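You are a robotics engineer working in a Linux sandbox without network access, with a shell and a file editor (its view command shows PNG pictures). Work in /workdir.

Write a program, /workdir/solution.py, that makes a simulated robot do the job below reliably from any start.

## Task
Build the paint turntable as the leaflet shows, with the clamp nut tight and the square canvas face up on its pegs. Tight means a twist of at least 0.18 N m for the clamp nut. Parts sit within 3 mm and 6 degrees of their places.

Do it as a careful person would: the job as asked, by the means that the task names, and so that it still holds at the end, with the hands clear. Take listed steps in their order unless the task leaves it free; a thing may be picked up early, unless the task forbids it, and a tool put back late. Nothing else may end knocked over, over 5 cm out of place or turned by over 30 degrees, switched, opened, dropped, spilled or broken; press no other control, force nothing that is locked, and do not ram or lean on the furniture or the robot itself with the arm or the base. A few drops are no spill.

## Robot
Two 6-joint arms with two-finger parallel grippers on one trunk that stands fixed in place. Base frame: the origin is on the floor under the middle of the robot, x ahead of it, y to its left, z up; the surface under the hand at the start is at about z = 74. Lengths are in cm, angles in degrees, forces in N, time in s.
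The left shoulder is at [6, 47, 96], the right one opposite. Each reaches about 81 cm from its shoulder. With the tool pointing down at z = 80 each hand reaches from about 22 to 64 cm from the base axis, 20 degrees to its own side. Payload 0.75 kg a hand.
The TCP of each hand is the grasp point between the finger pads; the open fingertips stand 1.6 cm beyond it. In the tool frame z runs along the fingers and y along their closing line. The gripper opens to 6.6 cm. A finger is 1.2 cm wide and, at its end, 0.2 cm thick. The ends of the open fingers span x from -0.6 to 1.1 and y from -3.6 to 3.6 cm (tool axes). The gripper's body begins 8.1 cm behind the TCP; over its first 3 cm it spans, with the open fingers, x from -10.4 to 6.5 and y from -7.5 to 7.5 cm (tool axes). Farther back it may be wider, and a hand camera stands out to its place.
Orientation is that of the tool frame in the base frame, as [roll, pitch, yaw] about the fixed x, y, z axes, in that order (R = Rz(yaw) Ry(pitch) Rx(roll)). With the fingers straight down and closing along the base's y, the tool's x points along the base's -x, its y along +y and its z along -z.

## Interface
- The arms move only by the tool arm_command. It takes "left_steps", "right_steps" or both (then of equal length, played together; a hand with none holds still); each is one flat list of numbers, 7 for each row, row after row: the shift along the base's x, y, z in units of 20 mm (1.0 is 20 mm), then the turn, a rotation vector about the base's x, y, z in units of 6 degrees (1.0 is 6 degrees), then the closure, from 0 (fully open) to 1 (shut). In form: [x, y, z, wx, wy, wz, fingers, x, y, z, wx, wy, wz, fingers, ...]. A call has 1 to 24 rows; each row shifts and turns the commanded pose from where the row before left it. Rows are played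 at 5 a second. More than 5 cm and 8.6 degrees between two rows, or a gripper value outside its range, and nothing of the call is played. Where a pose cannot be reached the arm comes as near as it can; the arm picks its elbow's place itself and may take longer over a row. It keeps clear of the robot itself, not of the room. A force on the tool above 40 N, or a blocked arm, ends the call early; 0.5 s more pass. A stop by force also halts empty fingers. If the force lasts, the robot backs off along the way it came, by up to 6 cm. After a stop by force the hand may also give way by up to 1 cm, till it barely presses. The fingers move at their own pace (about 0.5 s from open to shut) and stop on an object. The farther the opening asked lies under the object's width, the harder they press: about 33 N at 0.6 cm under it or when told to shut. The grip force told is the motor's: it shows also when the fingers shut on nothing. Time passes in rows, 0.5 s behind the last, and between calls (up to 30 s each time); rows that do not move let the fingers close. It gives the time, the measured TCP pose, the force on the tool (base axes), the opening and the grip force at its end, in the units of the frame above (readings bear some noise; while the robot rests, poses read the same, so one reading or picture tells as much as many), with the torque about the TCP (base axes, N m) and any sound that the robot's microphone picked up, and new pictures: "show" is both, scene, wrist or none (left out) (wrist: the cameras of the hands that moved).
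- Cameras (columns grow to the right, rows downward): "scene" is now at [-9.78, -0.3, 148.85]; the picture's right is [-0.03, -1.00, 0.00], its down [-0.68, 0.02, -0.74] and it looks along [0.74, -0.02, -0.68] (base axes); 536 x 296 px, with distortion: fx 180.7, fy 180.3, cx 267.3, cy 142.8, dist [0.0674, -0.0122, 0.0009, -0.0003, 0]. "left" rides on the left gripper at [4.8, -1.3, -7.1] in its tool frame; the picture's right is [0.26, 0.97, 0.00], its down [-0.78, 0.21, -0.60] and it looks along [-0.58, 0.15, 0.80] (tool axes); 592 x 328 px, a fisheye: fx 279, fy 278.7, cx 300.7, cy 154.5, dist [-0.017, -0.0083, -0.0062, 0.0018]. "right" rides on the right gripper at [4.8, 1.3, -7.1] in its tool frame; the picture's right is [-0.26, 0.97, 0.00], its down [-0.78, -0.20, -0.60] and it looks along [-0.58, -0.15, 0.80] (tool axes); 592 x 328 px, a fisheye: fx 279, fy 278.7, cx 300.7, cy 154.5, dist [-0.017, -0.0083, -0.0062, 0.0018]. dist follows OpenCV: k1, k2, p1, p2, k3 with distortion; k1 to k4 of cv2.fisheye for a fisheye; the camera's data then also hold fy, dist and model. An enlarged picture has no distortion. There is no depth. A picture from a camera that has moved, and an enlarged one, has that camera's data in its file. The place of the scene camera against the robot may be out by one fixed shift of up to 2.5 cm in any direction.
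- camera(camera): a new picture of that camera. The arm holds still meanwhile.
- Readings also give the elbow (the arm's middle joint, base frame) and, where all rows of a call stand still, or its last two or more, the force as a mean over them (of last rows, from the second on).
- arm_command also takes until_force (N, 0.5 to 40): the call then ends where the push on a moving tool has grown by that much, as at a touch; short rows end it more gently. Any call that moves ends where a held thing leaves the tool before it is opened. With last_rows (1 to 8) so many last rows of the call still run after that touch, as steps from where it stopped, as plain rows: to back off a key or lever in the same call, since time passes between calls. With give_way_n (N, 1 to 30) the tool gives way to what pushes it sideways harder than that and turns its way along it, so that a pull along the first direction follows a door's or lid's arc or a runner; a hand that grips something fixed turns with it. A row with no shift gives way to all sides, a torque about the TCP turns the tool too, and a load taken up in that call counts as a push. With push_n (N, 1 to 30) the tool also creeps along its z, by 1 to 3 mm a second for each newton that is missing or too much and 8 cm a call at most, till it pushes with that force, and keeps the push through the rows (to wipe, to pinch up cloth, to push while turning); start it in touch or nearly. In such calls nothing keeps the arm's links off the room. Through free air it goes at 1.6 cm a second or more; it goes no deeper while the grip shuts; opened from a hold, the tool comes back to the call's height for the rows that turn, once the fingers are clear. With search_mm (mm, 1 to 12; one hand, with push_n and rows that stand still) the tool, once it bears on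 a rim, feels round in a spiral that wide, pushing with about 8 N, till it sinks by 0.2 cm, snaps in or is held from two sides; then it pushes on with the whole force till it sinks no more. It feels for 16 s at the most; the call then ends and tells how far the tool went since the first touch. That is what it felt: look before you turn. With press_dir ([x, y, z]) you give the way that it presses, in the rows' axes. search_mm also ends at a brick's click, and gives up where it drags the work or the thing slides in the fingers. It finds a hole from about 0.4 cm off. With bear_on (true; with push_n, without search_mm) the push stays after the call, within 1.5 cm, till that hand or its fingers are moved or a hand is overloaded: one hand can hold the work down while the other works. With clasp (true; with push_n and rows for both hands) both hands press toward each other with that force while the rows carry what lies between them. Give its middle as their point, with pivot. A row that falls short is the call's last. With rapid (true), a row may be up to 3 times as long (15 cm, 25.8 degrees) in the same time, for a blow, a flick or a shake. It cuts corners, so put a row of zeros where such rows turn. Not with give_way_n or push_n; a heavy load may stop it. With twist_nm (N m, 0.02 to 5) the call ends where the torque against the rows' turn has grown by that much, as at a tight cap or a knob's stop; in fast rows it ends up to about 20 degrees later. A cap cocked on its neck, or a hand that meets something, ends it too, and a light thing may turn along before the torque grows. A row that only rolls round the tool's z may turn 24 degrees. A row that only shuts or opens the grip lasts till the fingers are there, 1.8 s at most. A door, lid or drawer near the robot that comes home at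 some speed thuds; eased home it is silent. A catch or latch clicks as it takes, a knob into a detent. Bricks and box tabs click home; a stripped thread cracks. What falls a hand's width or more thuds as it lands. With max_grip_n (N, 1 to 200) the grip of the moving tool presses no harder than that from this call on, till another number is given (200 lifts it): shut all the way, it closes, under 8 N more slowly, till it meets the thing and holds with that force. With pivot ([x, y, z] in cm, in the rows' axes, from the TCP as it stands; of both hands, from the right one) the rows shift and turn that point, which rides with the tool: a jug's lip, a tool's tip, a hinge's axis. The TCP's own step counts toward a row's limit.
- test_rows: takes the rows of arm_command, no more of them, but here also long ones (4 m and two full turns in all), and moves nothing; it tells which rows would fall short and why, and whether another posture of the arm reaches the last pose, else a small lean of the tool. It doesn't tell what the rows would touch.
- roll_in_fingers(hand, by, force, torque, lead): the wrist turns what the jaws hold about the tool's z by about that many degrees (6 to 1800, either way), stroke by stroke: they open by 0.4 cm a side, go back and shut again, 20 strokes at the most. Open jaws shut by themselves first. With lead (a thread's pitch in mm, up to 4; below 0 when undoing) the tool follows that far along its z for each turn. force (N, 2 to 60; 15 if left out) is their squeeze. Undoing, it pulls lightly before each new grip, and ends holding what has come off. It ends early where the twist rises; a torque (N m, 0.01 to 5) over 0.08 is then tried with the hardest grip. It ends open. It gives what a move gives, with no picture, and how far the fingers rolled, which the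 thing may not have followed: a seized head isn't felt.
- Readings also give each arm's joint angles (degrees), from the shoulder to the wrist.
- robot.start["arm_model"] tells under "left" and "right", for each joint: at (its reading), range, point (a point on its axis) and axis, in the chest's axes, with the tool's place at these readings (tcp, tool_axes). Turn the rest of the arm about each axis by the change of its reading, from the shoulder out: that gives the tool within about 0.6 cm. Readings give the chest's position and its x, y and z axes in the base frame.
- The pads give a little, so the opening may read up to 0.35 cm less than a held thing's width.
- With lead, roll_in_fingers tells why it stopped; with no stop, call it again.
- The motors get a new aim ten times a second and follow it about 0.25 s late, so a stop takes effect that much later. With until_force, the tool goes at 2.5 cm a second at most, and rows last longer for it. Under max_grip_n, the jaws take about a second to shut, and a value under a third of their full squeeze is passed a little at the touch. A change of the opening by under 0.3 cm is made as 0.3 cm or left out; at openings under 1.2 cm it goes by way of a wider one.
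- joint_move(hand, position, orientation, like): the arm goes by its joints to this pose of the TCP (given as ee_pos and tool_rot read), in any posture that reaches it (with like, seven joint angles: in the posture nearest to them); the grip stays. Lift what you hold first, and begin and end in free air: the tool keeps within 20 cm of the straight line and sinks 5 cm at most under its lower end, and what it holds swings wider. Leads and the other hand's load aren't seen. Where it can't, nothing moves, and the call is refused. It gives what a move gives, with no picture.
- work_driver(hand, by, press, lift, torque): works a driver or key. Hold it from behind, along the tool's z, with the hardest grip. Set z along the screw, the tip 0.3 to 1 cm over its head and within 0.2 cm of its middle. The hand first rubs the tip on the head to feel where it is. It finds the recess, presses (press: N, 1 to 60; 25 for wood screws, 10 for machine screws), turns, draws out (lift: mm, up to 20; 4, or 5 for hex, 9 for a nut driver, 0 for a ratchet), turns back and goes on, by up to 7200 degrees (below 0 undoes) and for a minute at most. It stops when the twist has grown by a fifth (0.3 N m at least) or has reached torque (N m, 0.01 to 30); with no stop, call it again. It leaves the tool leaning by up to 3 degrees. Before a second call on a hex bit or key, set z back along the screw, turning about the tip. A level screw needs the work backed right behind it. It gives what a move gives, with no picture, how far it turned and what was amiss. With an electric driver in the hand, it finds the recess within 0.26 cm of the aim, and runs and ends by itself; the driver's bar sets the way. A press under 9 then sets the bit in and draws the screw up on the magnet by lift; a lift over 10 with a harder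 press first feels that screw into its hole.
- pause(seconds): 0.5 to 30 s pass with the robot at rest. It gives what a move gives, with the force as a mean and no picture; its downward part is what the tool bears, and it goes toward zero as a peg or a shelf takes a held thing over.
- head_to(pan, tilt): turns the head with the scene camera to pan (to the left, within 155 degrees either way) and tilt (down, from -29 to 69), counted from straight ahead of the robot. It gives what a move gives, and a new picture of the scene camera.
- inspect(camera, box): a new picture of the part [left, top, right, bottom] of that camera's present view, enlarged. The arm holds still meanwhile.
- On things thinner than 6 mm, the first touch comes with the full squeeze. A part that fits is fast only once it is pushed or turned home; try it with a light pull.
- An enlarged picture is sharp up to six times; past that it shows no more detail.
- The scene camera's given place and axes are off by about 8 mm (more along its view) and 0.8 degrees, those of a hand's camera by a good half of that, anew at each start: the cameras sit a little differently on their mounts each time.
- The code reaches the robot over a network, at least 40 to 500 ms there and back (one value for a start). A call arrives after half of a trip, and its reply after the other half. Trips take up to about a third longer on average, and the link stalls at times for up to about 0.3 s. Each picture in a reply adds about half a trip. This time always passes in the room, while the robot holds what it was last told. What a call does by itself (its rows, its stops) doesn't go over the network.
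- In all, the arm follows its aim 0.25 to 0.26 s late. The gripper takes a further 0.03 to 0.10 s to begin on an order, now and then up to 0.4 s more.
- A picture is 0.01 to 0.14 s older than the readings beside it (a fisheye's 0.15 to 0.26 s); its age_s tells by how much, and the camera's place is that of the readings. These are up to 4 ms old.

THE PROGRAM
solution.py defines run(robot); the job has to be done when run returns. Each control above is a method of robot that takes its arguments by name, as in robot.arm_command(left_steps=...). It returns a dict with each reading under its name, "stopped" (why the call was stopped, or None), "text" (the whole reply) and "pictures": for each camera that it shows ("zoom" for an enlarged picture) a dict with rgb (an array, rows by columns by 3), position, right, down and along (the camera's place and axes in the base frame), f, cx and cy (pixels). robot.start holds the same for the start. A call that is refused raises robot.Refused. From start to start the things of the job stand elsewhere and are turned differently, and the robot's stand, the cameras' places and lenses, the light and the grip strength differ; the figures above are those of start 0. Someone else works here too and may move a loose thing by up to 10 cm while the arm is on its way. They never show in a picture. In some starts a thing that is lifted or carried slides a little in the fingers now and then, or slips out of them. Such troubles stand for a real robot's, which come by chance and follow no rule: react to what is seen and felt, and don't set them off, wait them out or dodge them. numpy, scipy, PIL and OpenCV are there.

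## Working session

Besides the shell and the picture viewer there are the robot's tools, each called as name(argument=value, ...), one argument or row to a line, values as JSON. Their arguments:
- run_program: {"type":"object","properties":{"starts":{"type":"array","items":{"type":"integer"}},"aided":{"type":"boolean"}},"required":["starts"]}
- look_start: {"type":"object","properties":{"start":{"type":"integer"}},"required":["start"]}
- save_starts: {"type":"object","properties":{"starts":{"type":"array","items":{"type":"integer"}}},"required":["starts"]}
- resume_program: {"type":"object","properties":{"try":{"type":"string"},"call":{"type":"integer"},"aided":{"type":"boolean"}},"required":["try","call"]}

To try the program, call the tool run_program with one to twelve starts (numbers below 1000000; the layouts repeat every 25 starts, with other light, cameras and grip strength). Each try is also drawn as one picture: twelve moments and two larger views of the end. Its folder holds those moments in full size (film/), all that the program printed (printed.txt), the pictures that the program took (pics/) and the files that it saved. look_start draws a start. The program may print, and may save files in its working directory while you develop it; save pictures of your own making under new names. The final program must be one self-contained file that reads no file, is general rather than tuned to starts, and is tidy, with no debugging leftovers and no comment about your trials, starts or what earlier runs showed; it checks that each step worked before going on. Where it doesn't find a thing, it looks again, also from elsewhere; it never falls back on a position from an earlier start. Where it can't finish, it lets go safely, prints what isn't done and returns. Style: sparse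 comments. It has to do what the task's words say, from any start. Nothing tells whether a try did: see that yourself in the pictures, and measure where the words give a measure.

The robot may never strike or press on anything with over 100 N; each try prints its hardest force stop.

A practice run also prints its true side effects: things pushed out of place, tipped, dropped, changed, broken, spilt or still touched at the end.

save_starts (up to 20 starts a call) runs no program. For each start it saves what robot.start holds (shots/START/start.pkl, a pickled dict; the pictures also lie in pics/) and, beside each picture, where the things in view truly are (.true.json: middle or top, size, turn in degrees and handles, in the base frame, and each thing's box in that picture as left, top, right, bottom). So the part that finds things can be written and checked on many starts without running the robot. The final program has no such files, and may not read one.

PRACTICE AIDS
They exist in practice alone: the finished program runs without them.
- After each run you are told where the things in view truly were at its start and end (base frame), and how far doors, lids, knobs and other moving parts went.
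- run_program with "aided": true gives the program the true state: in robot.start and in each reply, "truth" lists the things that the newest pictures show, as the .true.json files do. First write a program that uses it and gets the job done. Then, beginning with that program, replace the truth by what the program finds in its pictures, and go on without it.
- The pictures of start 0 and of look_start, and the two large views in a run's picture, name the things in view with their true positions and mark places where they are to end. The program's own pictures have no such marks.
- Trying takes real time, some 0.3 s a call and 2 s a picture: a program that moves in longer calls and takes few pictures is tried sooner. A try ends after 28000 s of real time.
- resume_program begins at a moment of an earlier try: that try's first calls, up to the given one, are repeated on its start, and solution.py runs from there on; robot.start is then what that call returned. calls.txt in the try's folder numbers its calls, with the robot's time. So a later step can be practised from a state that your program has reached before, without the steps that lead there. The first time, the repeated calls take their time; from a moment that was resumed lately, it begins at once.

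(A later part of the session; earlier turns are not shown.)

```bash
cd /workdir && cat src/d_vision.py src/d_wfind.py
```

```text
# ---------------------------------------------------------------- pictures and outline fitting

class View:
    """A picture; T is the camera's pose as far as it is known, `blind` marks pixels not to be used."""

    def __init__(self, picture):
        self.rgb = np.asarray(picture["rgb"])
        tone = np.float32(255) * (self.rgb.astype(np.float32) / 255) ** np.float32(0.7)
        self.tone = cv2.GaussianBlur(tone, (0, 0), 0.8)
        axes = np.array([picture["right"], picture["down"], picture["along"]], float).T
        self.T = pose(picture["position"], turn(rotvec(axes)))
        self.f = np.array([picture["f"], picture.get("fy", picture["f"])], float)
        self.centre = np.array([picture["cx"], picture["cy"]], float)
        self.model, self.dist = picture.get("model"), picture.get("dist")
        self.height, self.width = self.rgb.shape[:2]
        self.maps, self.body, self.screen, self.whole = {}, None, None, self
        self.blind = np.zeros((self.height, self.width), np.uint8)
        if self.model == "fisheye":
            self.centre -= 0.5
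            v, u = np.mgrid[:self.height, :self.width]
            self.blind[np.hypot(u - self.width / 2, v - self.height / 2) > 0.48 * self.width] = 1

    def project(self, P):
        """Pixels of points given in the camera's axes."""
        if self.model == "fisheye":
            r = np.maximum(np.hypot(P[..., 0], P[..., 1]), 1e-9)
            t = np.minimum(np.arctan2(r, P[..., 2]), 1.35)
            k, s = self.dist, t * t
            xy = P[..., :2] * (t * (1 + s * (k[0] + s * (k[1] + s * (k[2] + s * k[3])))) / r)[..., None]
        else:
            xy = P[..., :2] / np.maximum(P[..., 2:], 1e-3)
            if self.model:
                s = np.minimum((xy ** 2).sum(-1, keepdims=True), 3.5)
                xy = xy * (1 + s * (self.dist[0] + s * self.dist[1]))
        return self.centre + self.f * xy

    def pixels(self, points):
        return self.project(apply(inv(self.T), points))

    def usable(self, uv, margin=2):
        inside = ((uv >= margin) & (uv <= [self.width - 1 - margin, self.height - 1 - margin])).all(-1)
        at = np.where(inside[..., None], np.rint(uv), 0).astype(int)
        return inside & (self.blind[at[..., 1], at[..., 0]] == 0)

    def sample(self, image, uv):
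        uv = uv.astype(np.float32)
        return cv2.remap(image, uv[..., 0], uv[..., 1], cv2.INTER_LINEAR, borderMode=cv2.BORDER_REPLICATE)


class Trace:
    """A body's outline laid over a picture, with the picture's edges found across it."""

    def __init__(self, view, body, T, reach, screen=None):
        eye = view.T[:3, 3]
        edges = body.edges(apply(inv(T), eye))
        world = moved(T, edges)
        self.all = len(edges)
        uv = view.pixels(world[:, :3])
        keep = view.usable(uv) & ((world[:, :3] - eye) @ view.T[:3, 2] > 1)
        for other in filter(None, (screen, view.screen)):
            keep &= ~other.hides(world[:, :3], eye)
        self.view, self.local, world, self.uv = view, edges[keep, :3], world[keep], uv[keep]
        along = unit(view.pixels(world[:, :3] + 0.01 * world[:, 3:]) - self.uv)
        self.normal = along[:, ::-1] * [1, -1]
        self.shift, self.strength = np.zeros((2, len(along), 4))
        if len(along):
            self.find_edges(along, reach)

    def find_edges(self, along, reach):
        ticks = np.arange(-reach - 2, reach + 3)
        line = self.uv[:, None] + self.normal[:, None] * ticks[:, None]
        colour = sum(self.view.sample(self.view.tone, line + k * along[:, None]) for k in (-1.5, 0, 1.5)) / 3
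        slope = np.linalg.norm(colour[:, 2:] - colour[:, :-2], axis=2) / 2
        a, b, c = slope[:, :-2], slope[:, 1:-1], slope[:, 2:]
        peak = np.where((b > a) & (b >= c) & self.view.usable(line[:, 2:-2], 0), b, 0)
        where = ticks[2:-2] + 0.5 * (a - c) / np.minimum(a - 2 * b + c, -1e-6)
        best = np.argsort(-peak, axis=1)[:, :4]
        self.shift = np.take_along_axis(where, best, 1)
        peak = np.maximum(np.take_along_axis(peak, best, 1) - 1.0, 0)
        self.strength = peak ** 2 / (peak ** 2 + 9.0)

    def across(self, T):
        return ((self.view.pixels(apply(T, self.local)) - self.uv) * self.normal).sum(1)

    def misses(self, T, spread):
        """For each point the distance to its likeliest edge, and how well that edge matches."""
        gap = self.shift - self.across(T)[:, None]
        match = self.strength * np.exp(-0.5 * (gap / spread) ** 2)
        best = match.argmax(1)[:, None]
        return np.take_along_axis(gap, best, 1)[:, 0], np.take_along_axis(match, best, 1)[:, 0]

    def slopes(self, T):
        now = self.across(T)
        return np.array([self.across(nudged(T, x)) - now for x in np.eye(6) * 1e-4]).T * 1e4


class Fit:
    """The pose T at which a body's outline best matches the pictures, held near `prior` by `sigma`."""

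    def __init__(self, views, body, start, sigma, reaches=(10, 4), prior=None, screen=None):
        self.T, self.score, self.count, self.seen = start, 0.0, 0, 0.0
        prior = start if prior is None else prior
        sigma = np.asarray(sigma, float)
        held = np.diag(1 / sigma ** 2) if sigma.ndim == 1 else np.linalg.inv(sigma)
        self.cov = np.linalg.inv(held)
        for reach in reaches:
            traces = [Trace(view, view.body or body, self.T, reach, screen) for view in views]
            whole = sum(t.all for t in traces)
            traces = [t for t in traces if len(t.uv)]
            if sum(len(t.uv) for t in traces) < 12:
                self.score, self.count = 0.0, 0
                return
            J = np.vstack([t.slopes(self.T) for t in traces])
            for spread in np.maximum(reach * np.array([0.6, 0.5, 0.4, 0.3, 0.25, 0.2]), 0.8):
                miss, match = np.hstack([t.misses(self.T, spread) for t in traces])
                weight = match / (2 * spread) ** 2
                normal = J.T @ (J * weight[:, None]) + held
                self.T = nudged(self.T, np.linalg.solve(normal, J.T @ (weight * miss) - held @ offset(self.T, prior)))
        self.cov = np.linalg.inv(normal)
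        match = np.hstack([t.misses(self.T, 1.0)[1] for t in traces])
        self.score, self.count, self.seen = match.mean(), len(match), len(match) / whole


def edge_maps(view, slack):
    """For eight directions, how clearly an edge runs across that direction near each pixel."""
    if slack not in view.maps:
        gx, gy = (cv2.Sobel(view.tone, cv2.CV_32F, a, 1 - a, ksize=3) / 8 for a in (1, 0))
        xx, xy, yy = (cv2.blur((a * b).sum(2), (3, 3)) for a, b in ((gx, gx), (gx, gy), (gy, gy)))
        disc = cv2.getStructuringElement(cv2.MORPH_ELLIPSE, (2 * slack + 1,) * 2)
        maps = []
        for k in range(8):
            c, s = np.float32(np.cos(k * np.pi / 4)), np.float32(np.sin(k * np.pi / 4))
            aligned = np.maximum((xx - yy) * c + 2 * xy * s - 0.6 * (xx + yy), 0) * 2.5
            clear = aligned / (aligned + 25)
            maps.append(0.7 * cv2.dilate(clear, disc) + 0.3 * cv2.blur(clear, (slack + 1 | 1,) * 2))
        view.maps[slack] = np.where(view.blind, 0.25, np.array(maps))
    return view.maps[slack]


def search(view, body, poses, shifts, slack, keep=3, screen=None):
    """The best few of `poses` moved by any of `shifts`, by how much of the outline falls on edges."""
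    maps, eye, found = edge_maps(view, slack), view.T[:3, 3], []
    for T in poses:
        world = moved(T, body.edges(apply(inv(T), eye)))
        for other in filter(None, (screen, view.screen)):
            world = world[~other.hides(world[:, :3], eye)]
        world = world[::len(world) // 150 + 1]
        if not len(world):
            continue
        along = view.pixels(world[:, :3] + 0.01 * world[:, 3:]) - view.pixels(world[:, :3])
        bins = np.rint(np.arctan2(-along[:, 0], along[:, 1]) / (np.pi / 8)).astype(int) % 8
        uv = np.rint(view.pixels(world[None, :, :3] + shifts[:, None])).astype(int)
        at = np.clip(uv, 0, [view.width - 1, view.height - 1])
        score = np.where((at == uv).all(2), maps[bins, at[..., 1], at[..., 0]], 0.2).mean(1)
        for _ in range(keep):
            best = score.argmax()
            found.append((score[best], shifted(T, shifts[best])))
            score[np.abs(uv[:, ::8] - uv[best, ::8]).mean((1, 2)) < slack] = 0
    return [T for _, T in sorted(found, key=lambda item: -item[0])[:keep]]


def lattice(step, *halves):
    return np.array(list(itertools.product(*[step * np.arange(-int(h / step), int(h / step) + 1) for h in halves])))


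# ---------------------------------------------------------------- finding loose parts

class Ground:
    """The table, the board on it and the base's plate."""

    def __init__(self, board):
        self.board = self.base = board

    def height(self, points):
        on_board = (np.abs(apply(inv(self.board), points)[..., :2]) < BOARD_MODEL.bounds.hi[:2]).all(-1)
        on_plate = (np.abs(apply(inv(self.base), points)[..., :2]) < PLATE_MODEL.bounds.hi[:2]).all(-1)
        return np.where(on_plate, BOARD + PLATE, np.where(on_board, BOARD, TABLE))

    def dropped(self, kind, T):
        points = apply(T, kind.cloud)
        return shifted(T, EZ * (self.height(points) - points[:, 2]).max())

    def slopes(self, place):
        """The tilts that a step in the ground may give a thing lying near it."""
        ways = circle(0 * EZ, 1.0, 0.2)[:, :3]
        downhill = -(self.height(place + 2.4 * ways) - BOARD) @ ways
        if np.linalg.norm(downhill) < 0.1:
            return [np.eye(3)]
        return [turn(np.cross(EZ, unit(downhill)) * a * DEG) for a in (0, 18, 36)]


def bluest_square(view):
    """Roughly where the base stands: its plate is bluer than the wood round it."""
    x, y = np.meshgrid(np.arange(15, 95, 0.5), np.arange(-50, 45, 0.5), indexing="ij")
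    top = view.sample(view.rgb, view.pixels(np.stack([x, y, np.full_like(x, BOARD + PLATE)], -1))).astype(np.float32) + 8
    blue = np.log(top[..., 2] / top[..., 0]).clip(-0.3, 0.2)
    best = (2 * cv2.blur(blue, (58, 58)) - 1.5 * cv2.blur(blue, (72, 72))).argmax()
    return pose([x.flat[best], y.flat[best], BOARD])


class Plan:
    """A picture laid flat on the level of the loose parts."""

    def __init__(self, view, centre, halves, ground, screen, step=0.12):
        self.view, self.ground, self.screen, self.step, self.level = view, ground, screen, step, BOARD + 1.3
        self.origin = np.r_[np.asarray(centre)[:2] - halves, self.level]
        x, y = np.meshgrid(*[np.arange(0, 2 * h, step) for h in halves], indexing="ij")
        points = self.origin + np.stack([x, y, 0 * x], -1)
        uv = view.pixels(points)
        self.known = view.usable(uv) & ((points - view.T[:3, 3]) @ view.T[:3, 2] > 1)
        self.known[self.known] = ~screen.hides(points[self.known], view.T[:3, 3])
        logs = np.log(cv2.GaussianBlur(view.rgb.astype(np.float32), (0, 0), 0.7) + 6)
        wood = (np.abs(logs[..., 0] - logs[..., 2] - 0.42) < 0.25) & (view.blind == 0)
        bright = np.median(logs[..., 1][wood]) if wood.mean() > 0.03 else np.median(logs[..., 1]) + 0.5
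        r, g, b = np.moveaxis(view.sample(logs, uv), -1, 0)
        self.colour = r - g, b - g, g - bright

    def cells(self, points):
        eye = self.view.T[:3, 3]
        return ((eye + (points - eye) * (self.level - eye[2]) / (points[:, 2:] - eye[2])) - self.origin)[:, :2] / self.step

    def at(self, cell, z):
        eye = self.view.T[:3, 3]
        return eye + (self.origin + np.r_[cell, 0] * self.step - eye) * (z - eye[2]) / (self.level - eye[2])

    def match(self, share, kind, T, scope):
        """Shifts a part's silhouette to where its colour fills it and is missing round it."""
        outlines = [self.cells(apply(T, piece.corners)) for piece in kind.solid.pieces]
        lo = np.floor(np.vstack(outlines).min(0)).astype(int) - 5
        size = np.ceil(np.vstack(outlines).max(0)).astype(int) + 5 - lo
        inside = np.zeros(size, np.uint8)
        for outline in outlines:
            cv2.fillConvexPoly(inside, cv2.convexHull(np.rint((outline - lo)[:, ::-1] * 8).astype(np.int32)), 1, shift=3)
        rim = cv2.dilate(inside, cv2.getStructuringElement(cv2.MORPH_ELLIPSE, (9, 9))) - inside
        n = int(scope / self.step)
        patch = cv2.warpAffine(share, np.float32([[1, 0, n - lo[1]], [0, 1, n - lo[0]]]), tuple(int(k) for k in size[::-1] + 2 * n),
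                               flags=cv2.INTER_NEAREST, borderValue=0.3)
        score = cv2.matchTemplate(patch, (inside / inside.sum() - rim / rim.sum()).astype(np.float32), cv2.TM_CCORR)
        middle = apply(T, kind.middle)
        cell = self.cells(middle[None])[0] + np.unravel_index(score.argmax(), score.shape) - n
        return score.max(), shifted(T, self.at(cell, middle[2]) - middle)

    def stand(self, kind, cell, R):
        """The pose of a part that rests on the ground and has its middle in line with a cell."""
        T = pose(self.at(cell, self.level) - R @ kind.middle, R)
        for _ in range(2):
            T = pose(self.at(cell, apply(self.ground.dropped(kind, T), kind.middle)[2]) - R @ kind.middle, R)
        return T

    def share(self, kind):
        return np.where(self.known, COLOURS[kind.colour](*self.colour), 0.3).astype(np.float32)

    def track(self, thing, scope):
        """Finds a part near its known pose by its outline, whatever lies behind it."""
        kind, slack = thing.kind, int(self.view.f[0] / 150) + 1
        starts = search(self.view, kind.solid, [thing.T], lattice(0.1, scope, scope, 0), slack, 2, self.screen)
        fit = max((self.fit(kind, T) for T in starts + [thing.T]), key=lambda f: f.score)
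        cells = self.cells(apply(fit.T, kind.middle + 0.75 * (kind.cloud - kind.middle)))
        return Thing(kind, fit.T, fit.score * self.view.sample(self.share(kind), cells[None, :, ::-1]).mean() * min(2 * fit.seen, 1))

    def find(self, kind, most=8):
        share = self.share(kind)
        width = (3.5 if kind.long else 0.55 * kind.radius) / self.step
        blob = cv2.GaussianBlur(share * self.known, (0, 0), width) - 0.7 * cv2.GaussianBlur(share * self.known, (0, 0), 2.5 * width)
        peaks = np.argwhere((blob == cv2.dilate(blob, np.ones((15, 15)))) & (blob > (0.03 if kind.long else 0.12)))
        found = []
        for cell in sorted(peaks, key=lambda cell: -blob[tuple(cell)])[:most]:
            slopes = [np.eye(3)] if kind.long else self.ground.slopes(self.at(cell, self.level))
            tried = [self.match(share, kind, self.stand(kind, cell, S @ R), 4 if kind.long else 1.2)
                     for R in kind.rests for S in slopes]
            best = sorted(tried, key=lambda item: -item[0])[:2 if kind.long else 6]
            fits = [self.refine(share, kind, T) for score, T in best + tried[:1] if score > max(0.22, best[0][0] - 0.25)]
            found += sorted(fits, key=lambda thing: -thing.score)[:1]
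        return [thing for thing in found if thing.score > 0.18]

    def fit(self, kind, T):
        scale = self.view.f[0] / np.linalg.norm(T[:3, 3] - self.view.T[:3, 3])
        reach = int(np.clip(0.35 * scale, 3, 12))
        fit = Fit([self.view], kind.solid, T, [0.5, 0.5, 0.2, 0.1, 0.1, 0.2], (reach, 3), screen=self.screen)
        if fit.T[2, 2] > 0.995:
            feet = apply(fit.T, kind.cloud[kind.cloud[:, 2] < 0.1] * 1.3)
            ray, sunk = fit.T[:3, 3] - self.view.T[:3, 3], self.ground.height(feet).max() - fit.T[2, 3]
            fit.T = shifted(fit.T, ray / ray[2] * (sunk - np.clip(sunk, -0.08, 0.08)))
        return fit

    def refine(self, share, kind, T):
        fit = self.fit(kind, self.stand(kind, self.cells(apply(T, kind.middle)[None])[0], T[:3, :3]))
        odd = min(angle_between(fit.T[:3, 2], R[:, 2]) for R in kind.rests) > 12 * DEG
        likely = 1.0 if fit.T[2, 2] > 0.98 else 0.8 if odd else 0.88
        return Thing(kind, fit.T, likely * fit.score * self.match(share, kind, fit.T, 0)[0])


def sort_out(found, wanted):
    """The best of the findings that neither overlap nor exceed the kit's count."""
    kept = []
    for thing in sorted(found, key=lambda thing: -thing.score):
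        free = all(a.kind.solid.distance(apply(inv(a.T), b.middle[None]))[0] > 0.8
                   for other in kept for a, b in ((thing, other), (other, thing)))
        if free and sum(other.kind is thing.kind for other in kept) < wanted(thing.kind):
            kept.append(thing)
    return kept
```

```bash
cd /workdir && cat src/e_arm.py src/f_hand.py
```

```text
# ---------------------------------------------------------------- the arms

UPPER, FOREARM, HAND = np.array([5.955, 0, 30.0]), 30.0, 19.98
JOINT_LOW, JOINT_HIGH = np.array([[-170, -100, 15, -168, -100, -168], [170, 68, 170, 168, 120, 168]]) * DEG
STIFFNESS = np.array([67, 410, 350, 120, 57, 16]) * 100.0
OPENING = 6.6
FINE = (1, 1, 0.3, 3, 3, 3)


def about_y(a):
    return np.array([[np.cos(a), 0, np.sin(a)], [0, 1, 0], [-np.sin(a), 0, np.cos(a)]])


def about_z(a):
    return np.array([[np.cos(a), -np.sin(a), 0], [np.sin(a), np.cos(a), 0], [0, 0, 1]])


def forward(shoulder, q):
    upper = about_z(q[0]) @ about_y(q[1])
    fore = upper @ about_y(q[2])
    tool = fore @ about_z(q[3]) @ about_y(q[4]) @ about_z(q[5])
    return pose(shoulder + upper @ UPPER + fore[:, 2] * FOREARM + tool[:, 2] * HAND, tool)


def inverse(shoulder, T):
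    wrist = T[:3, 3] - T[:3, 2] * HAND - shoulder
    upper, kink = np.linalg.norm(UPPER), np.arctan2(UPPER[0], UPPER[2])
    bend = np.arccos(np.clip((wrist @ wrist - upper ** 2 - FOREARM ** 2) / (2 * upper * FOREARM), -1, 1))
    lift = (np.arctan2(np.hypot(*wrist[:2]), wrist[2]) - kink
            - np.arctan2(FOREARM * np.sin(bend), upper + FOREARM * np.cos(bend)))
    M = (about_z(heading(wrist)) @ about_y(lift + bend + kink)).T @ T[:3, :3]
    roll, pitch, twist = np.arctan2(M[1, 2], M[0, 2]), np.arccos(np.clip(M[2, 2], -1, 1)), np.arctan2(M[2, 1], -M[2, 0])
    return np.array([heading(wrist), lift, bend + kink, roll, pitch, twist])


def jacobian(shoulder, q, point=(0, 0, 0)):
    """How a point of the tool shifts and how the tool turns with each joint."""
    now = forward(shoulder, q) @ pose(point)
    return np.array([offset(forward(shoulder, q + d) @ pose(point), now) for d in np.eye(6) * 1e-5]).T * 1e5


def elbow(shoulder, q):
    return shoulder + about_z(q[0]) @ about_y(q[1]) @ UPPER


def between(A, B, step=3.0, turn_step=6 * DEG):
    """Poses along the straight way from A to B, without A."""
    way = offset(B, A)
    n = int(max(np.linalg.norm(way[:3]) / step, np.linalg.norm(way[3:]) / turn_step)) + 1
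    return [nudged(A, way * k / n) for k in range(1, n + 1)]


class Friction:
    """Learns by how much each joint's command has to lead it: by its sag, and by its friction band either way."""

    SCATTER = np.array([0.06, 0.12, 0.18, 0.22, 0.18, 0.22]) * DEG

    def __init__(self):
        self.state = np.array([[0, -0.4, -0.2, 0, 0, 0], [0.16, 0.75, 0.25, 0.12, 0.15, 0.12]]).T * DEG
        self.cov = np.array([np.diag([0.4, band]) for band in (0.04, 0.15, 0.07, 0.03, 0.03, 0.03)]) ** 2 * DEG ** 2

    def lead(self, way):
        return self.state[:, 0] + self.state[:, 1] * way

    def loosen(self, travel):
        self.cov[:, 0, 0] += ((0.02 * DEG + 0.012 * travel) * np.array([0.4, 1.5, 1, 1, 1, 1])) ** 2
        self.cov[:, 1, 1] += ((0.003 * DEG + 0.004 * travel) * np.array([0.1, 1.5, 0.4, 0.1, 0.1, 0.1])) ** 2

    def learn(self, way, short):
        """`short` tells how far each joint fell short of its goal."""
        went = np.where(way != 0, way, -np.sign(short) * (np.abs(short) > self.SCATTER))
        for j in np.flatnonzero(went):
            row = np.array([1, went[j]])
            gain = self.cov[j] @ row / (row @ self.cov[j] @ row + self.SCATTER[j] ** 2)
            self.state[j] += gain * (short[j] + self.state[j, 1] * (way[j] - went[j]))
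            self.cov[j] -= np.outer(gain, row @ self.cov[j])
        self.state[:, 1] = np.clip(self.state[:, 1], 0.08 * DEG, 1.5 * DEG)


class Arm:
    """One arm, moved in true poses: `zero` holds what its joint readings lack of the truth."""

    def __init__(self, robot, name):
        self.robot, self.name, self.side = robot, name, 1 if name == "left" else -1
        self.shoulder = np.array([6.0, 47 * self.side, robot.start["chest position"][2]])
        self.zero, self.friction = np.zeros(6), Friction()
        self.closure, self.squeeze = 0.0, 200
        self.take(robot.start)
        self.aim = self.led(self.read, 0)
        if np.linalg.norm(offset(self.told, pose(R=tool_axes(0, 0)))[3:]) < 2.5 * DEG:
            self.aim[:3, :3] = tool_axes(0, 0)

    def take(self, reply):
        """Blends the rounded readings into one set of joint angles."""
        told = {key[len(self.name) + 1:]: value for key, value in reply.items() if key.startswith(self.name + "_")}
        self.told = pose(told["ee_pos"], Rotation.from_euler("xyz", told["tool_rot"], degrees=True).as_matrix())
        q = np.delete(told["joint angles"], 2) * DEG * np.where([1, 0, 0, 1, 0, 1], -self.side, 1)
        weight = np.repeat([1 / 0.012, 1 / (0.05 * DEG)], 3)
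        J = jacobian(self.shoulder, q) * weight[:, None]
        miss = offset(self.told, forward(self.shoulder, q)) * weight
        self.read = q + np.linalg.solve(J.T @ J + np.eye(6) / (0.03 * DEG) ** 2, J.T @ miss)
        self.gap, self.grip_force, self.reply = told["finger_gap"], told["gripper_force"], reply

    @property
    def T(self):
        return forward(self.shoulder, self.read + self.zero)

    def joints(self, T):
        return inverse(self.shoulder, T) - self.zero

    def strain(self, q):
        """0 for an easy posture, over 1 for one that is out of reach."""
        room = np.minimum(q - JOINT_LOW, JOINT_HIGH - q).min() / DEG
        return max(max(55 - q[2] / DEG, 0) ** 2 / 24 ** 2, (20 - room) / 15, (35 - q[4] / DEG) / 21)

    def led(self, q, way):
        """The commanded pose that brings the joints to q when they come the given way."""
        return forward(self.shoulder, q + self.friction.lead(way))

    def play(self, aims, **options):
        """Sends the commanded pose through `aims`."""
        poses = [self.aim]
        for aim in aims:
            poses += between(poses[-1], aim, 4.8, 8.4 * DEG)
        rows = [np.r_[offset(b, a) / ([2] * 3 + [6 * DEG] * 3), self.closure] for a, b in zip(poses, poses[1:])]
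        for k in range(0, len(rows), 24):
            steps = [float(v) for v in np.concatenate(rows[k:k + 24])]
            self.take(self.robot.arm_command(**{self.name + "_steps": steps}, max_grip_n=self.squeeze, **options))
            if self.reply["stopped"]:
                self.aim = self.led(self.read, 0)
                self.friction.loosen(60 * DEG)
                raise Trouble(f"the {self.name} arm was stopped: {self.reply['stopped']}")
        self.aim = poses[-1]

    def follow(self, path, free=True):
        """Moves through joint angles, leading each joint by its friction, and eases off at the end."""
        start, aims, way = self.read, [], np.zeros(6)
        for q, last in zip(path, [start] + path):
            way = np.where(np.abs(q - last) > 0.02 * DEG, np.sign(q - last), way)
            aims.append(self.led(q, way))
        self.play(aims + aims[-1:] * 2 + [self.led(path[-1], 0)])
        if free:
            self.friction.loosen(np.abs(path[-1] - start).max())
            self.friction.learn(way, path[-1] - self.read)

    def go(self, *stops, step=3.0, free=True):
        poses = [self.T]
        for T in stops:
            poses += between(poses[-1], T, step)
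        path = [self.joints(T) for T in poses[1:]]
        if (np.array(path) < JOINT_LOW + 3 * DEG).any() or (np.array(path) > JOINT_HIGH).any():
            raise Trouble(f"the {self.name} arm cannot reach that far")
        self.follow(path, free)

    def error(self, T, point, weight):
        return offset(T @ pose(point), self.T @ pose(point)) * weight

    def inch(self, T, point=(0, 0, 0), weight=FINE, free=True):
        """A small move with those joints that gain more than their stick-slip spoils."""
        J = jacobian(self.shoulder, self.read + self.zero, point) * np.array(weight)[:, None]
        error, options = self.error(T, point, weight), []
        for used in itertools.product((0, 1), repeat=6):
            K = J * used
            step = np.linalg.solve(K.T @ K + 1e-2 * np.eye(6), K.T @ error)
            options.append((((K @ step - error) ** 2).sum() + (K ** 2).sum() * (0.07 * DEG) ** 2, step))
        self.follow([self.read + min(options, key=lambda item: item[0])[1]], free)

    def lean_on(self, T, force, point):
        """Moves a point of the tool toward its place in T while it exerts a force, and stays under load."""
        J = jacobian(self.shoulder, self.read + self.zero, point)
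        step = np.linalg.solve(J, self.error(T, point, 1)) + J[:3].T @ force / STIFFNESS
        self.play([self.led(self.read + step, np.clip(step / (0.15 * DEG), -1, 1))] * 3)

    def settle(self, T, within=0.06, point=(0, 0, 0), weight=FINE, tries=7, free=True):
        for _ in range(tries):
            miss = np.linalg.norm(self.error(T, point, weight))
            if miss < within:
                return True
            self.go(T, free=free) if miss > 0.5 else self.inch(T, point, weight, free)
        return False

    def fingers(self, gap, squeeze=200):
        self.closure, self.squeeze = float(np.clip(1 - gap / OPENING, 0, 1)), squeeze
        self.play([self.aim] * 3)

    def rest(self, seconds=0.5):
        self.take(self.robot.pause(seconds=seconds))


def filled(a, b, step):
    """Points all over the faces of a box."""
    axes = [np.linspace(lo, hi, int(np.ceil((hi - lo) / step)) + 1) for lo, hi in zip(a, b)]
    points = np.array(list(itertools.product(*axes)))
    return points[(np.isclose(points, a) | np.isclose(points, b)).any(1)]


HAND_BOXES = [((-3.2, -7.5, -11.1), (2.4, 7.5, -8.1)), ((-10.5, -2.3, -13.5), (-6, 2.3, -8.1)),
              ((3.2, -2.8, -9.5), (6.5, 2.8, -6.3)), ((-6, -2.5, -16), (3, 2.5, -11.1))]
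HAND_POINTS = np.vstack([filled(a, b, 1.9) for a, b in HAND_BOXES])
PALM_MODEL = Solid([Block(a, b) for a, b in HAND_BOXES] + [Round(-24, -16, 4)])
FOREARM_MODEL = Solid([Round(0, FOREARM, 3.5)])
HAND_MODEL = Solid(PALM_MODEL.pieces + [Block((-3, -6, -8), (2.2, 6, -1))])


class Hand(Arm):
    """An arm with its camera and its load."""

    def __init__(self, robot, name):
        super().__init__(robot, name)
        self.mount, self.held = np.eye(4), None
        self.lens = View(robot.start["pictures"][name])
        self.lens.T = inv(self.told) @ self.lens.T

    def snap(self, box=None):
        """A picture with the camera's pose in the tool's frame."""
        if box is None:
            view = View(self.robot.camera(camera=self.name)["pictures"][self.name])
        else:
            view = View(self.robot.inspect(camera=self.name, box=[int(v) for v in box])["pictures"]["zoom"])
        view.T = self.mount @ inv(self.told) @ view.T
        return view

    def look(self, around=None):
        """A picture, enlarged round given points if any. The fingers are blanked out, except in its copy `whole`."""
        box = None
        if around is not None:
            uv = self.lens.pixels(apply(inv(self.T @ self.mount), around))
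            half = np.clip(np.ptp(uv, axis=0).max() / 2 + 15, 60, self.lens.height / 2)
            middle = np.clip((uv.min(0) + uv.max(0)) / 2, half, np.array([self.lens.width, self.lens.height]) - half)
            box = np.r_[middle - half, middle + half]
        view = self.snap(box)
        mask = np.zeros_like(view.blind)
        for corners in finger_corners(self.gap, -1) + finger_corners(self.gap, 1):
            points = apply(inv(view.T), np.vstack([np.linspace(a, b, 12) for a, b in itertools.combinations(corners, 2)]))
            uv = view.project(points[points[:, 2] > 0.3]).clip(-4000, 4000)
            cv2.fillConvexPoly(mask, cv2.convexHull(np.rint(uv).astype(np.int32)), 1)
        view.T = self.T @ view.T
        view.whole = copy.copy(view)
        view.maps, view.blind = {}, view.blind | cv2.dilate(mask, np.ones((int(view.f[0] / 130) * 2 + 1,) * 2, np.uint8))
        return view

    def find_mount(self):
        """Finds where the camera truly sits by the fingers in its pictures."""
        views, left = [], (self.lens.width - self.lens.height) // 2
        for gap in (2.6, 4.6, OPENING):
            self.fingers(gap)
            self.rest()
            views.append(self.snap([left, 0, left + self.lens.height, self.lens.height]))
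            views[-1].body = Fingers(self.gap)
        starts = search(views[1], views[1].body, [np.eye(4)], lattice(0.12, 1, 0.8, 1), 3, 6)
        fit = max((Fit(views, None, T, [0.4] * 3 + [0.008] * 3, (8, 4), prior=np.eye(4)) for T in starts), key=lambda f: f.score)
        self.mount = inv(fit.T) @ self.mount
        return fit.score

    def shape(self, gap, tips=0.0):
        """Points on the gripper, each with the room it needs."""
        parts = [(HAND_POINTS, 0.6), (np.outer([-17, -20, -22], EZ), 4.0)]
        for blade, root in (finger_corners(gap, -1), finger_corners(gap, 1)):
            points = np.vstack([np.linspace(blade[a], blade[b], 12) for a, b in ((0, 4), (1, 5), (2, 7), (3, 6))])
            parts += [(points, tips + 0.08 * (1.7 - points[:, 2])), (root, 0.4)]
        return np.vstack([np.c_[points, np.broadcast_to(room, len(points))] for points, room in parts])

    def sweep(self, joints, shape):
        """The points of a shape and of the forearm in each posture."""
        sets = []
        for q in joints:
            T = forward(self.shoulder, q + self.zero)
            forearm = np.linspace(apply(T, -HAND * EZ), elbow(self.shoulder, q + self.zero), 8)
            sets.append(np.vstack([np.c_[apply(T, shape[:, :3]), shape[:, 3]], np.c_[forearm, np.full(8, 4.0)]]))
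        return np.array(sets)

    def load(self):
        """The held part, or nothing, as bodies in the room."""
        return [(self.held.kind.solid, self.T @ self.held.T)] if self.held else []

    def bodies(self, T, gap):
        return [(Solid([Hull(corners) for side in (-1, 1) for corners in finger_corners(gap, side)]), T), (PALM_MODEL, T)]

    def forearm(self):
        wrist = apply(self.T, -HAND * EZ)
        return FOREARM_MODEL, pose(wrist, swing(EZ, unit(elbow(self.shoulder, self.read + self.zero) - wrist)))

    def finger_bodies(self):
        return self.bodies(self.T, self.gap)[:1]

    def gripping(self, width):
        return width - 0.5 < self.gap < width + 0.3
```

```bash
cd /workdir && cat src/g_bench.py
```

```text
# ---------------------------------------------------------------- the workplace

def clearance(points, bodies):
    """For each set of points (x, y, z, room needed), how much more room than needed the bodies leave it."""
    flat_points = points.reshape(-1, 4)
    least = np.full(len(flat_points), 4.0)
    columns = np.ascontiguousarray(flat_points.T)
    for solid, T in bodies:
        corners = apply(T, solid.bounds.corners)
        near = np.ones(len(least), bool)
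        for k in range(3):
            near &= (columns[k] + columns[3] > corners[:, k].min() - 3) & (columns[k] - columns[3] < corners[:, k].max() + 3)
        if near.any():
            least[near] = np.minimum(least[near], solid.distance(apply(inv(T), flat_points[near, :3])) - flat_points[near, 3])
    return least.reshape(points.shape[:-1]).min(-1)


class Bench:
    """Knows where everything stands, and moves the hands clear of it."""

    def __init__(self, robot):
        self.robot = robot
        self.hands = self.left, self.right = Hand(robot, "left"), Hand(robot, "right")
        self.ground, self.leaflet, self.head, self.wide = None, None, np.eye(4), None
        self.things, self.on_base, self.on_rotor = [], [], []
        self.rotor = pose(EZ * HUB_SEAT)

    @property
    def base(self):
        return self.ground.base

    def furniture(self):
        room = [(PLATFORM_MODEL, pose()), (TABLE_MODEL, pose())]
        if self.ground:
            board = self.ground.board
            room += [(BOARD_MODEL, board), (SIDE_WALL_MODEL, board), (LEAFLET_MODEL, self.leaflet)]
            room += [(HOLDER_MODEL, board @ pose([-12.4, 20.6 + 4.7 * k, 0])) for k in range(4)]
        return room

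    def fixed_parts(self):
        return BASE.members + [(thing.kind.solid, thing.T) for thing in self.on_base]

    def turning_parts(self):
        return [(thing.kind.solid, thing.T) for thing in self.on_rotor] + [(SQUARE_MODEL, pose())] * (len(self.on_rotor) == 1)

    def rotor_bodies(self, by=0.0):
        return [(solid, self.base @ self.rotor @ spin(by) @ T) for solid, T in self.turning_parts()]

    def fixed_bodies(self):
        return [(solid, self.base @ T) for solid, T in self.fixed_parts()]

    def standing(self):
        return self.furniture() + self.fixed_bodies()

    def lying(self, without=None):
        return [(thing.kind.solid, thing.T) for thing in self.things if thing is not without]

    def bodies(self, without=None):
        """All that a hand may run into."""
        return self.standing() + self.lying(without) + self.rotor_bodies() if self.ground else self.furniture()

    def other(self, hand):
        return self.right if hand is self.left else self.left

    def room(self, hand, joints, shape, *groups):
        """For each group of bodies, the spare room round a hand and its forearm in each posture."""
        points = hand.sweep(joints, shape)
        return [clearance(points, bodies) for bodies in groups]

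    def raised(self, hand, T, z):
        """Joint angles for T lifted to height z and drawn in as far as the reach demands."""
        T = shifted(T, EZ * max(z - T[2, 3], 0))
        wrist = apply(T, -HAND * EZ) - hand.shoulder
        spare = np.sqrt(max(58.8 ** 2 - wrist[2] ** 2, 100)) - np.hypot(*wrist[:2])
        return hand.joints(shifted(T, flat(heading(wrist)) * min(spare, 0)))

    def line(self, hand, a, b):
        way = offset(forward(hand.shoulder, b), forward(hand.shoulder, a))
        n = int(max(np.linalg.norm(way[:3]) / 3.2, np.linalg.norm(way[3:]) / (7 * DEG), np.abs(b - a).max() / (7 * DEG))) + 1
        return list(np.linspace(a, b, n + 1)[1:])

    def travel(self, hand, T, without=None):
        """Moves a hand to T by the lowest way that is clear."""
        goal, shape, other = hand.joints(T), hand.shape(hand.gap), self.other(hand)
        if hand.strain(goal) > 1:
            raise Trouble(f"the {hand.name} hand cannot get there")
        if hand.held:
            cloud = apply(hand.held.T, hand.held.kind.cloud)
            shape = np.vstack([shape, np.c_[cloud, np.zeros(len(cloud))]])
        bodies = self.bodies(without) + [(HAND_MODEL, other.T)] + other.load()
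        start, best = hand.T, None
        for rise in (None, 0, 3, 6, 10, 15, 21):
            stops = [] if rise is None else [self.raised(hand, S, max(start[2, 3], T[2, 3]) + rise) for S in (start, T)]
            stops = [hand.read] + stops + [goal]
            path = [q for a, b in zip(stops, stops[1:]) if np.abs(b - a).max() > 1e-6 for q in self.line(hand, a, b) + [b]]
            checked = [hand.read] + [q for a, b in zip([hand.read] + path, path) for q in ((a + b) / 2, b)]
            spare, = self.room(hand, checked, shape, bodies)
            places = np.array([forward(hand.shoulder, q)[:3, 3] for q in checked])
            needed = np.min([spare[k] + 0.2 * np.linalg.norm(places - places[k], axis=1) for k in (0, -1)], axis=0)
            lack = (np.minimum(needed, 1.6) - spare).max()
            if (np.array(checked) < JOINT_LOW).any() or (np.array(checked) > JOINT_HIGH).any():
                continue
            if best is None or lack < best[0] - 0.1:
                best = lack, path, spare.min() - min(spare[0], spare[-1], 0.3)
            if lack < 0.25:
                break
        if best is None or best[2] < -0.25:
            raise Trouble(f"no clear way for the {hand.name} hand")
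        if best[1]:
            hand.follow(best[1][:-1])

    def park(self, *hands):
        for hand in hands or self.hands:
            T = pose([27, hand.side * 46, 112], tool_axes(-hand.side * 8 * DEG, 0))
            if np.linalg.norm(offset(hand.T, T)[:3]) > 5:
                self.travel(hand, T)

    def overview(self, points=None):
        """A picture from the head, enlarged round given points if any."""
        if points is None:
            view = View(self.robot.camera(camera="scene")["pictures"]["scene"])
        else:
            uv = self.wide.pixels(apply(inv(self.head), points))
            box = np.r_[uv.min(0).clip(0), np.minimum(uv.max(0), [self.wide.width, self.wide.height])]
            view = View(self.robot.inspect(camera="scene", box=[int(v) for v in box])["pictures"]["zoom"])
        view.T = self.head @ view.T
        return view

    def find_station(self):
        """Finds base, board, rack and leaflet from the head."""
        for hand in self.hands:
            hand.follow(self.line(hand, hand.read, self.raised(hand, hand.T, 108)))
        self.park()
        for pan, tilt in ((0, 46), (-12, 52), (12, 40)):
            self.wide = View(self.robot.head_to(pan=pan, tilt=tilt)["pictures"]["scene"])
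            guess = bluest_square(self.wide)
            view = self.overview(apply(guess, Block((-20, -47, 0), (20, 47, 6)).corners))
            starts = search(view, STATION, [guess @ spin(a * DEG) for a in range(-8, 9, 2)], lattice(0.4, 3, 3, 2.1), 2, 4)
            fit = max((Fit([view], STATION, T, [2, 2, 2, 0.03, 0.03, 0.03], (6, 3, 3)) for T in starts), key=lambda f: f.score)
            if fit.score > 0.55:
                break
        else:
            raise Trouble("the base was not found")
        self.ground = Ground(level(fit.T, BOARD))
        self.head = self.base @ inv(fit.T)
        view = self.overview()
        starts = search(view, LEAFLET_MODEL, [self.base @ pose([26, 0, TABLE - BOARD]) @ spin(a * DEG) for a in range(-24, 25, 3)],
                        lattice(1, 8, 22, 0), 1, 3)
        self.leaflet = max((Fit([view], LEAFLET_MODEL, T, [2, 2, 0.01, 0.001, 0.001, 0.1], (4, 3)) for T in starts),
                           key=lambda f: f.score).T
        self.things = [Thing(WALL, self.base @ T) for T in RACKED_WALLS] + [Thing(CANVAS, self.base @ RACKED_CANVAS)]

    def find_mount(self, hand):
        """Shows the fingers to their camera before a bright background."""
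        for place, yaw in (((-4, 30), 0), ((0, 22), 35), ((-8, 36), -20)):
            T = pose([*apply(self.base, [place[0], place[1] * hand.side, 0])[:2], 100], tool_axes(-hand.side * yaw * DEG, 0))
            self.travel(hand, forward(hand.shoulder, self.raised(hand, T, 100) + hand.zero))
            hand.mount = np.eye(4)
            if hand.find_mount() > 0.55:
                return
        raise Trouble(f"the {hand.name} hand's camera does not find the fingers")

    def sight_station(self, hand):
        """The station's pose in the tool's frame, looked for within all that the arm may be off."""
        view = hand.look()
        eye = pose(view.T[:3, 3])
        poses = [eye @ pose(R=turn(w)) @ inv(eye) @ self.base for w in lattice(3.5 * DEG, *[7.1 * DEG] * 3)[::2]]
        for halves in ((2, 2, 1), (6, 6, 3)):
            starts = search(view, COARSE_STATION, poses, lattice(1.0, *halves), 6, 5)
            fit = max((Fit([view], COARSE_STATION, T, [2, 2, 2, 0.1, 0.1, 0.1], (14, 6)) for T in starts), key=lambda f: f.score)
            fit = Fit([view], STATION, fit.T, [2, 2, 2, 0.1, 0.1, 0.1], (5, 3))
            if fit.score > 0.55 and fit.count > 500:
                return inv(hand.T) @ fit.T
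        return None

    def calibrate(self):
        """Finds what each joint's reading lacks, and the station's true place, from several views of it."""
        sightings = []
        for hand in self.hands:
            self.find_mount(hand)
            for back, aside, height, swivel, lean in ((20, 0, 100, 0, 5), (12, 10, 98, -45, 0), (12, -8, 98, 40, 20),
                                                      (32, 6, 100, -10, 25), (22, -16, 101, 35, 0)):
                way = heading(self.base[:3, 3] - hand.shoulder)
                place = self.base[:3, 3] - flat(way) * back - flat(way + np.pi / 2) * aside * hand.side
                T = pose([*place[:2], height], tool_axes(way - hand.side * swivel * DEG, lean * DEG))
                self.travel(hand, forward(hand.shoulder, self.raised(hand, T, height) + hand.zero))
                seen = self.sight_station(hand)
                if seen is not None:
                    sightings.append((hand, hand.read, seen))
                    self.adjust(sightings)
            if sum(sighting[0] is hand for sighting in sightings) < 3:
                raise Trouble(f"the {hand.name} hand's camera does not find the base")
            self.park(hand)

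    def adjust(self, sightings):
        def misses(x):
            board = pose([x[0], x[1], BOARD], turn(EZ * x[2]))
            zeros = dict(zip(self.hands, x[3:].reshape(2, 6)))
            errors = [offset(forward(hand.shoulder, q + zeros[hand]) @ seen, board) / np.repeat([0.15, 0.25 * DEG], 3)
                      for hand, q, seen in sightings]
            return np.r_[np.concatenate(errors), x[3:] / (np.tile([1.5, 1.5, 1.5, 3, 3, 5], 2) * DEG), (x[:3] - start[:3]) / [3, 3, 0.03]]

        start = np.r_[self.base[:2, 3], heading(self.base[:3, 0]), self.left.zero, self.right.zero]
        x = least_squares(misses, start, loss="soft_l1", f_scale=2, x_scale="jac").x
        self.left.zero, self.right.zero = x[3:].reshape(2, 6)
        move = pose([x[0], x[1], BOARD], turn(EZ * x[2])) @ inv(self.base)
        self.ground, self.leaflet, self.head = Ground(move @ self.base), move @ self.leaflet, move @ self.head
        for thing in self.things:
            thing.T = move @ thing.T
```

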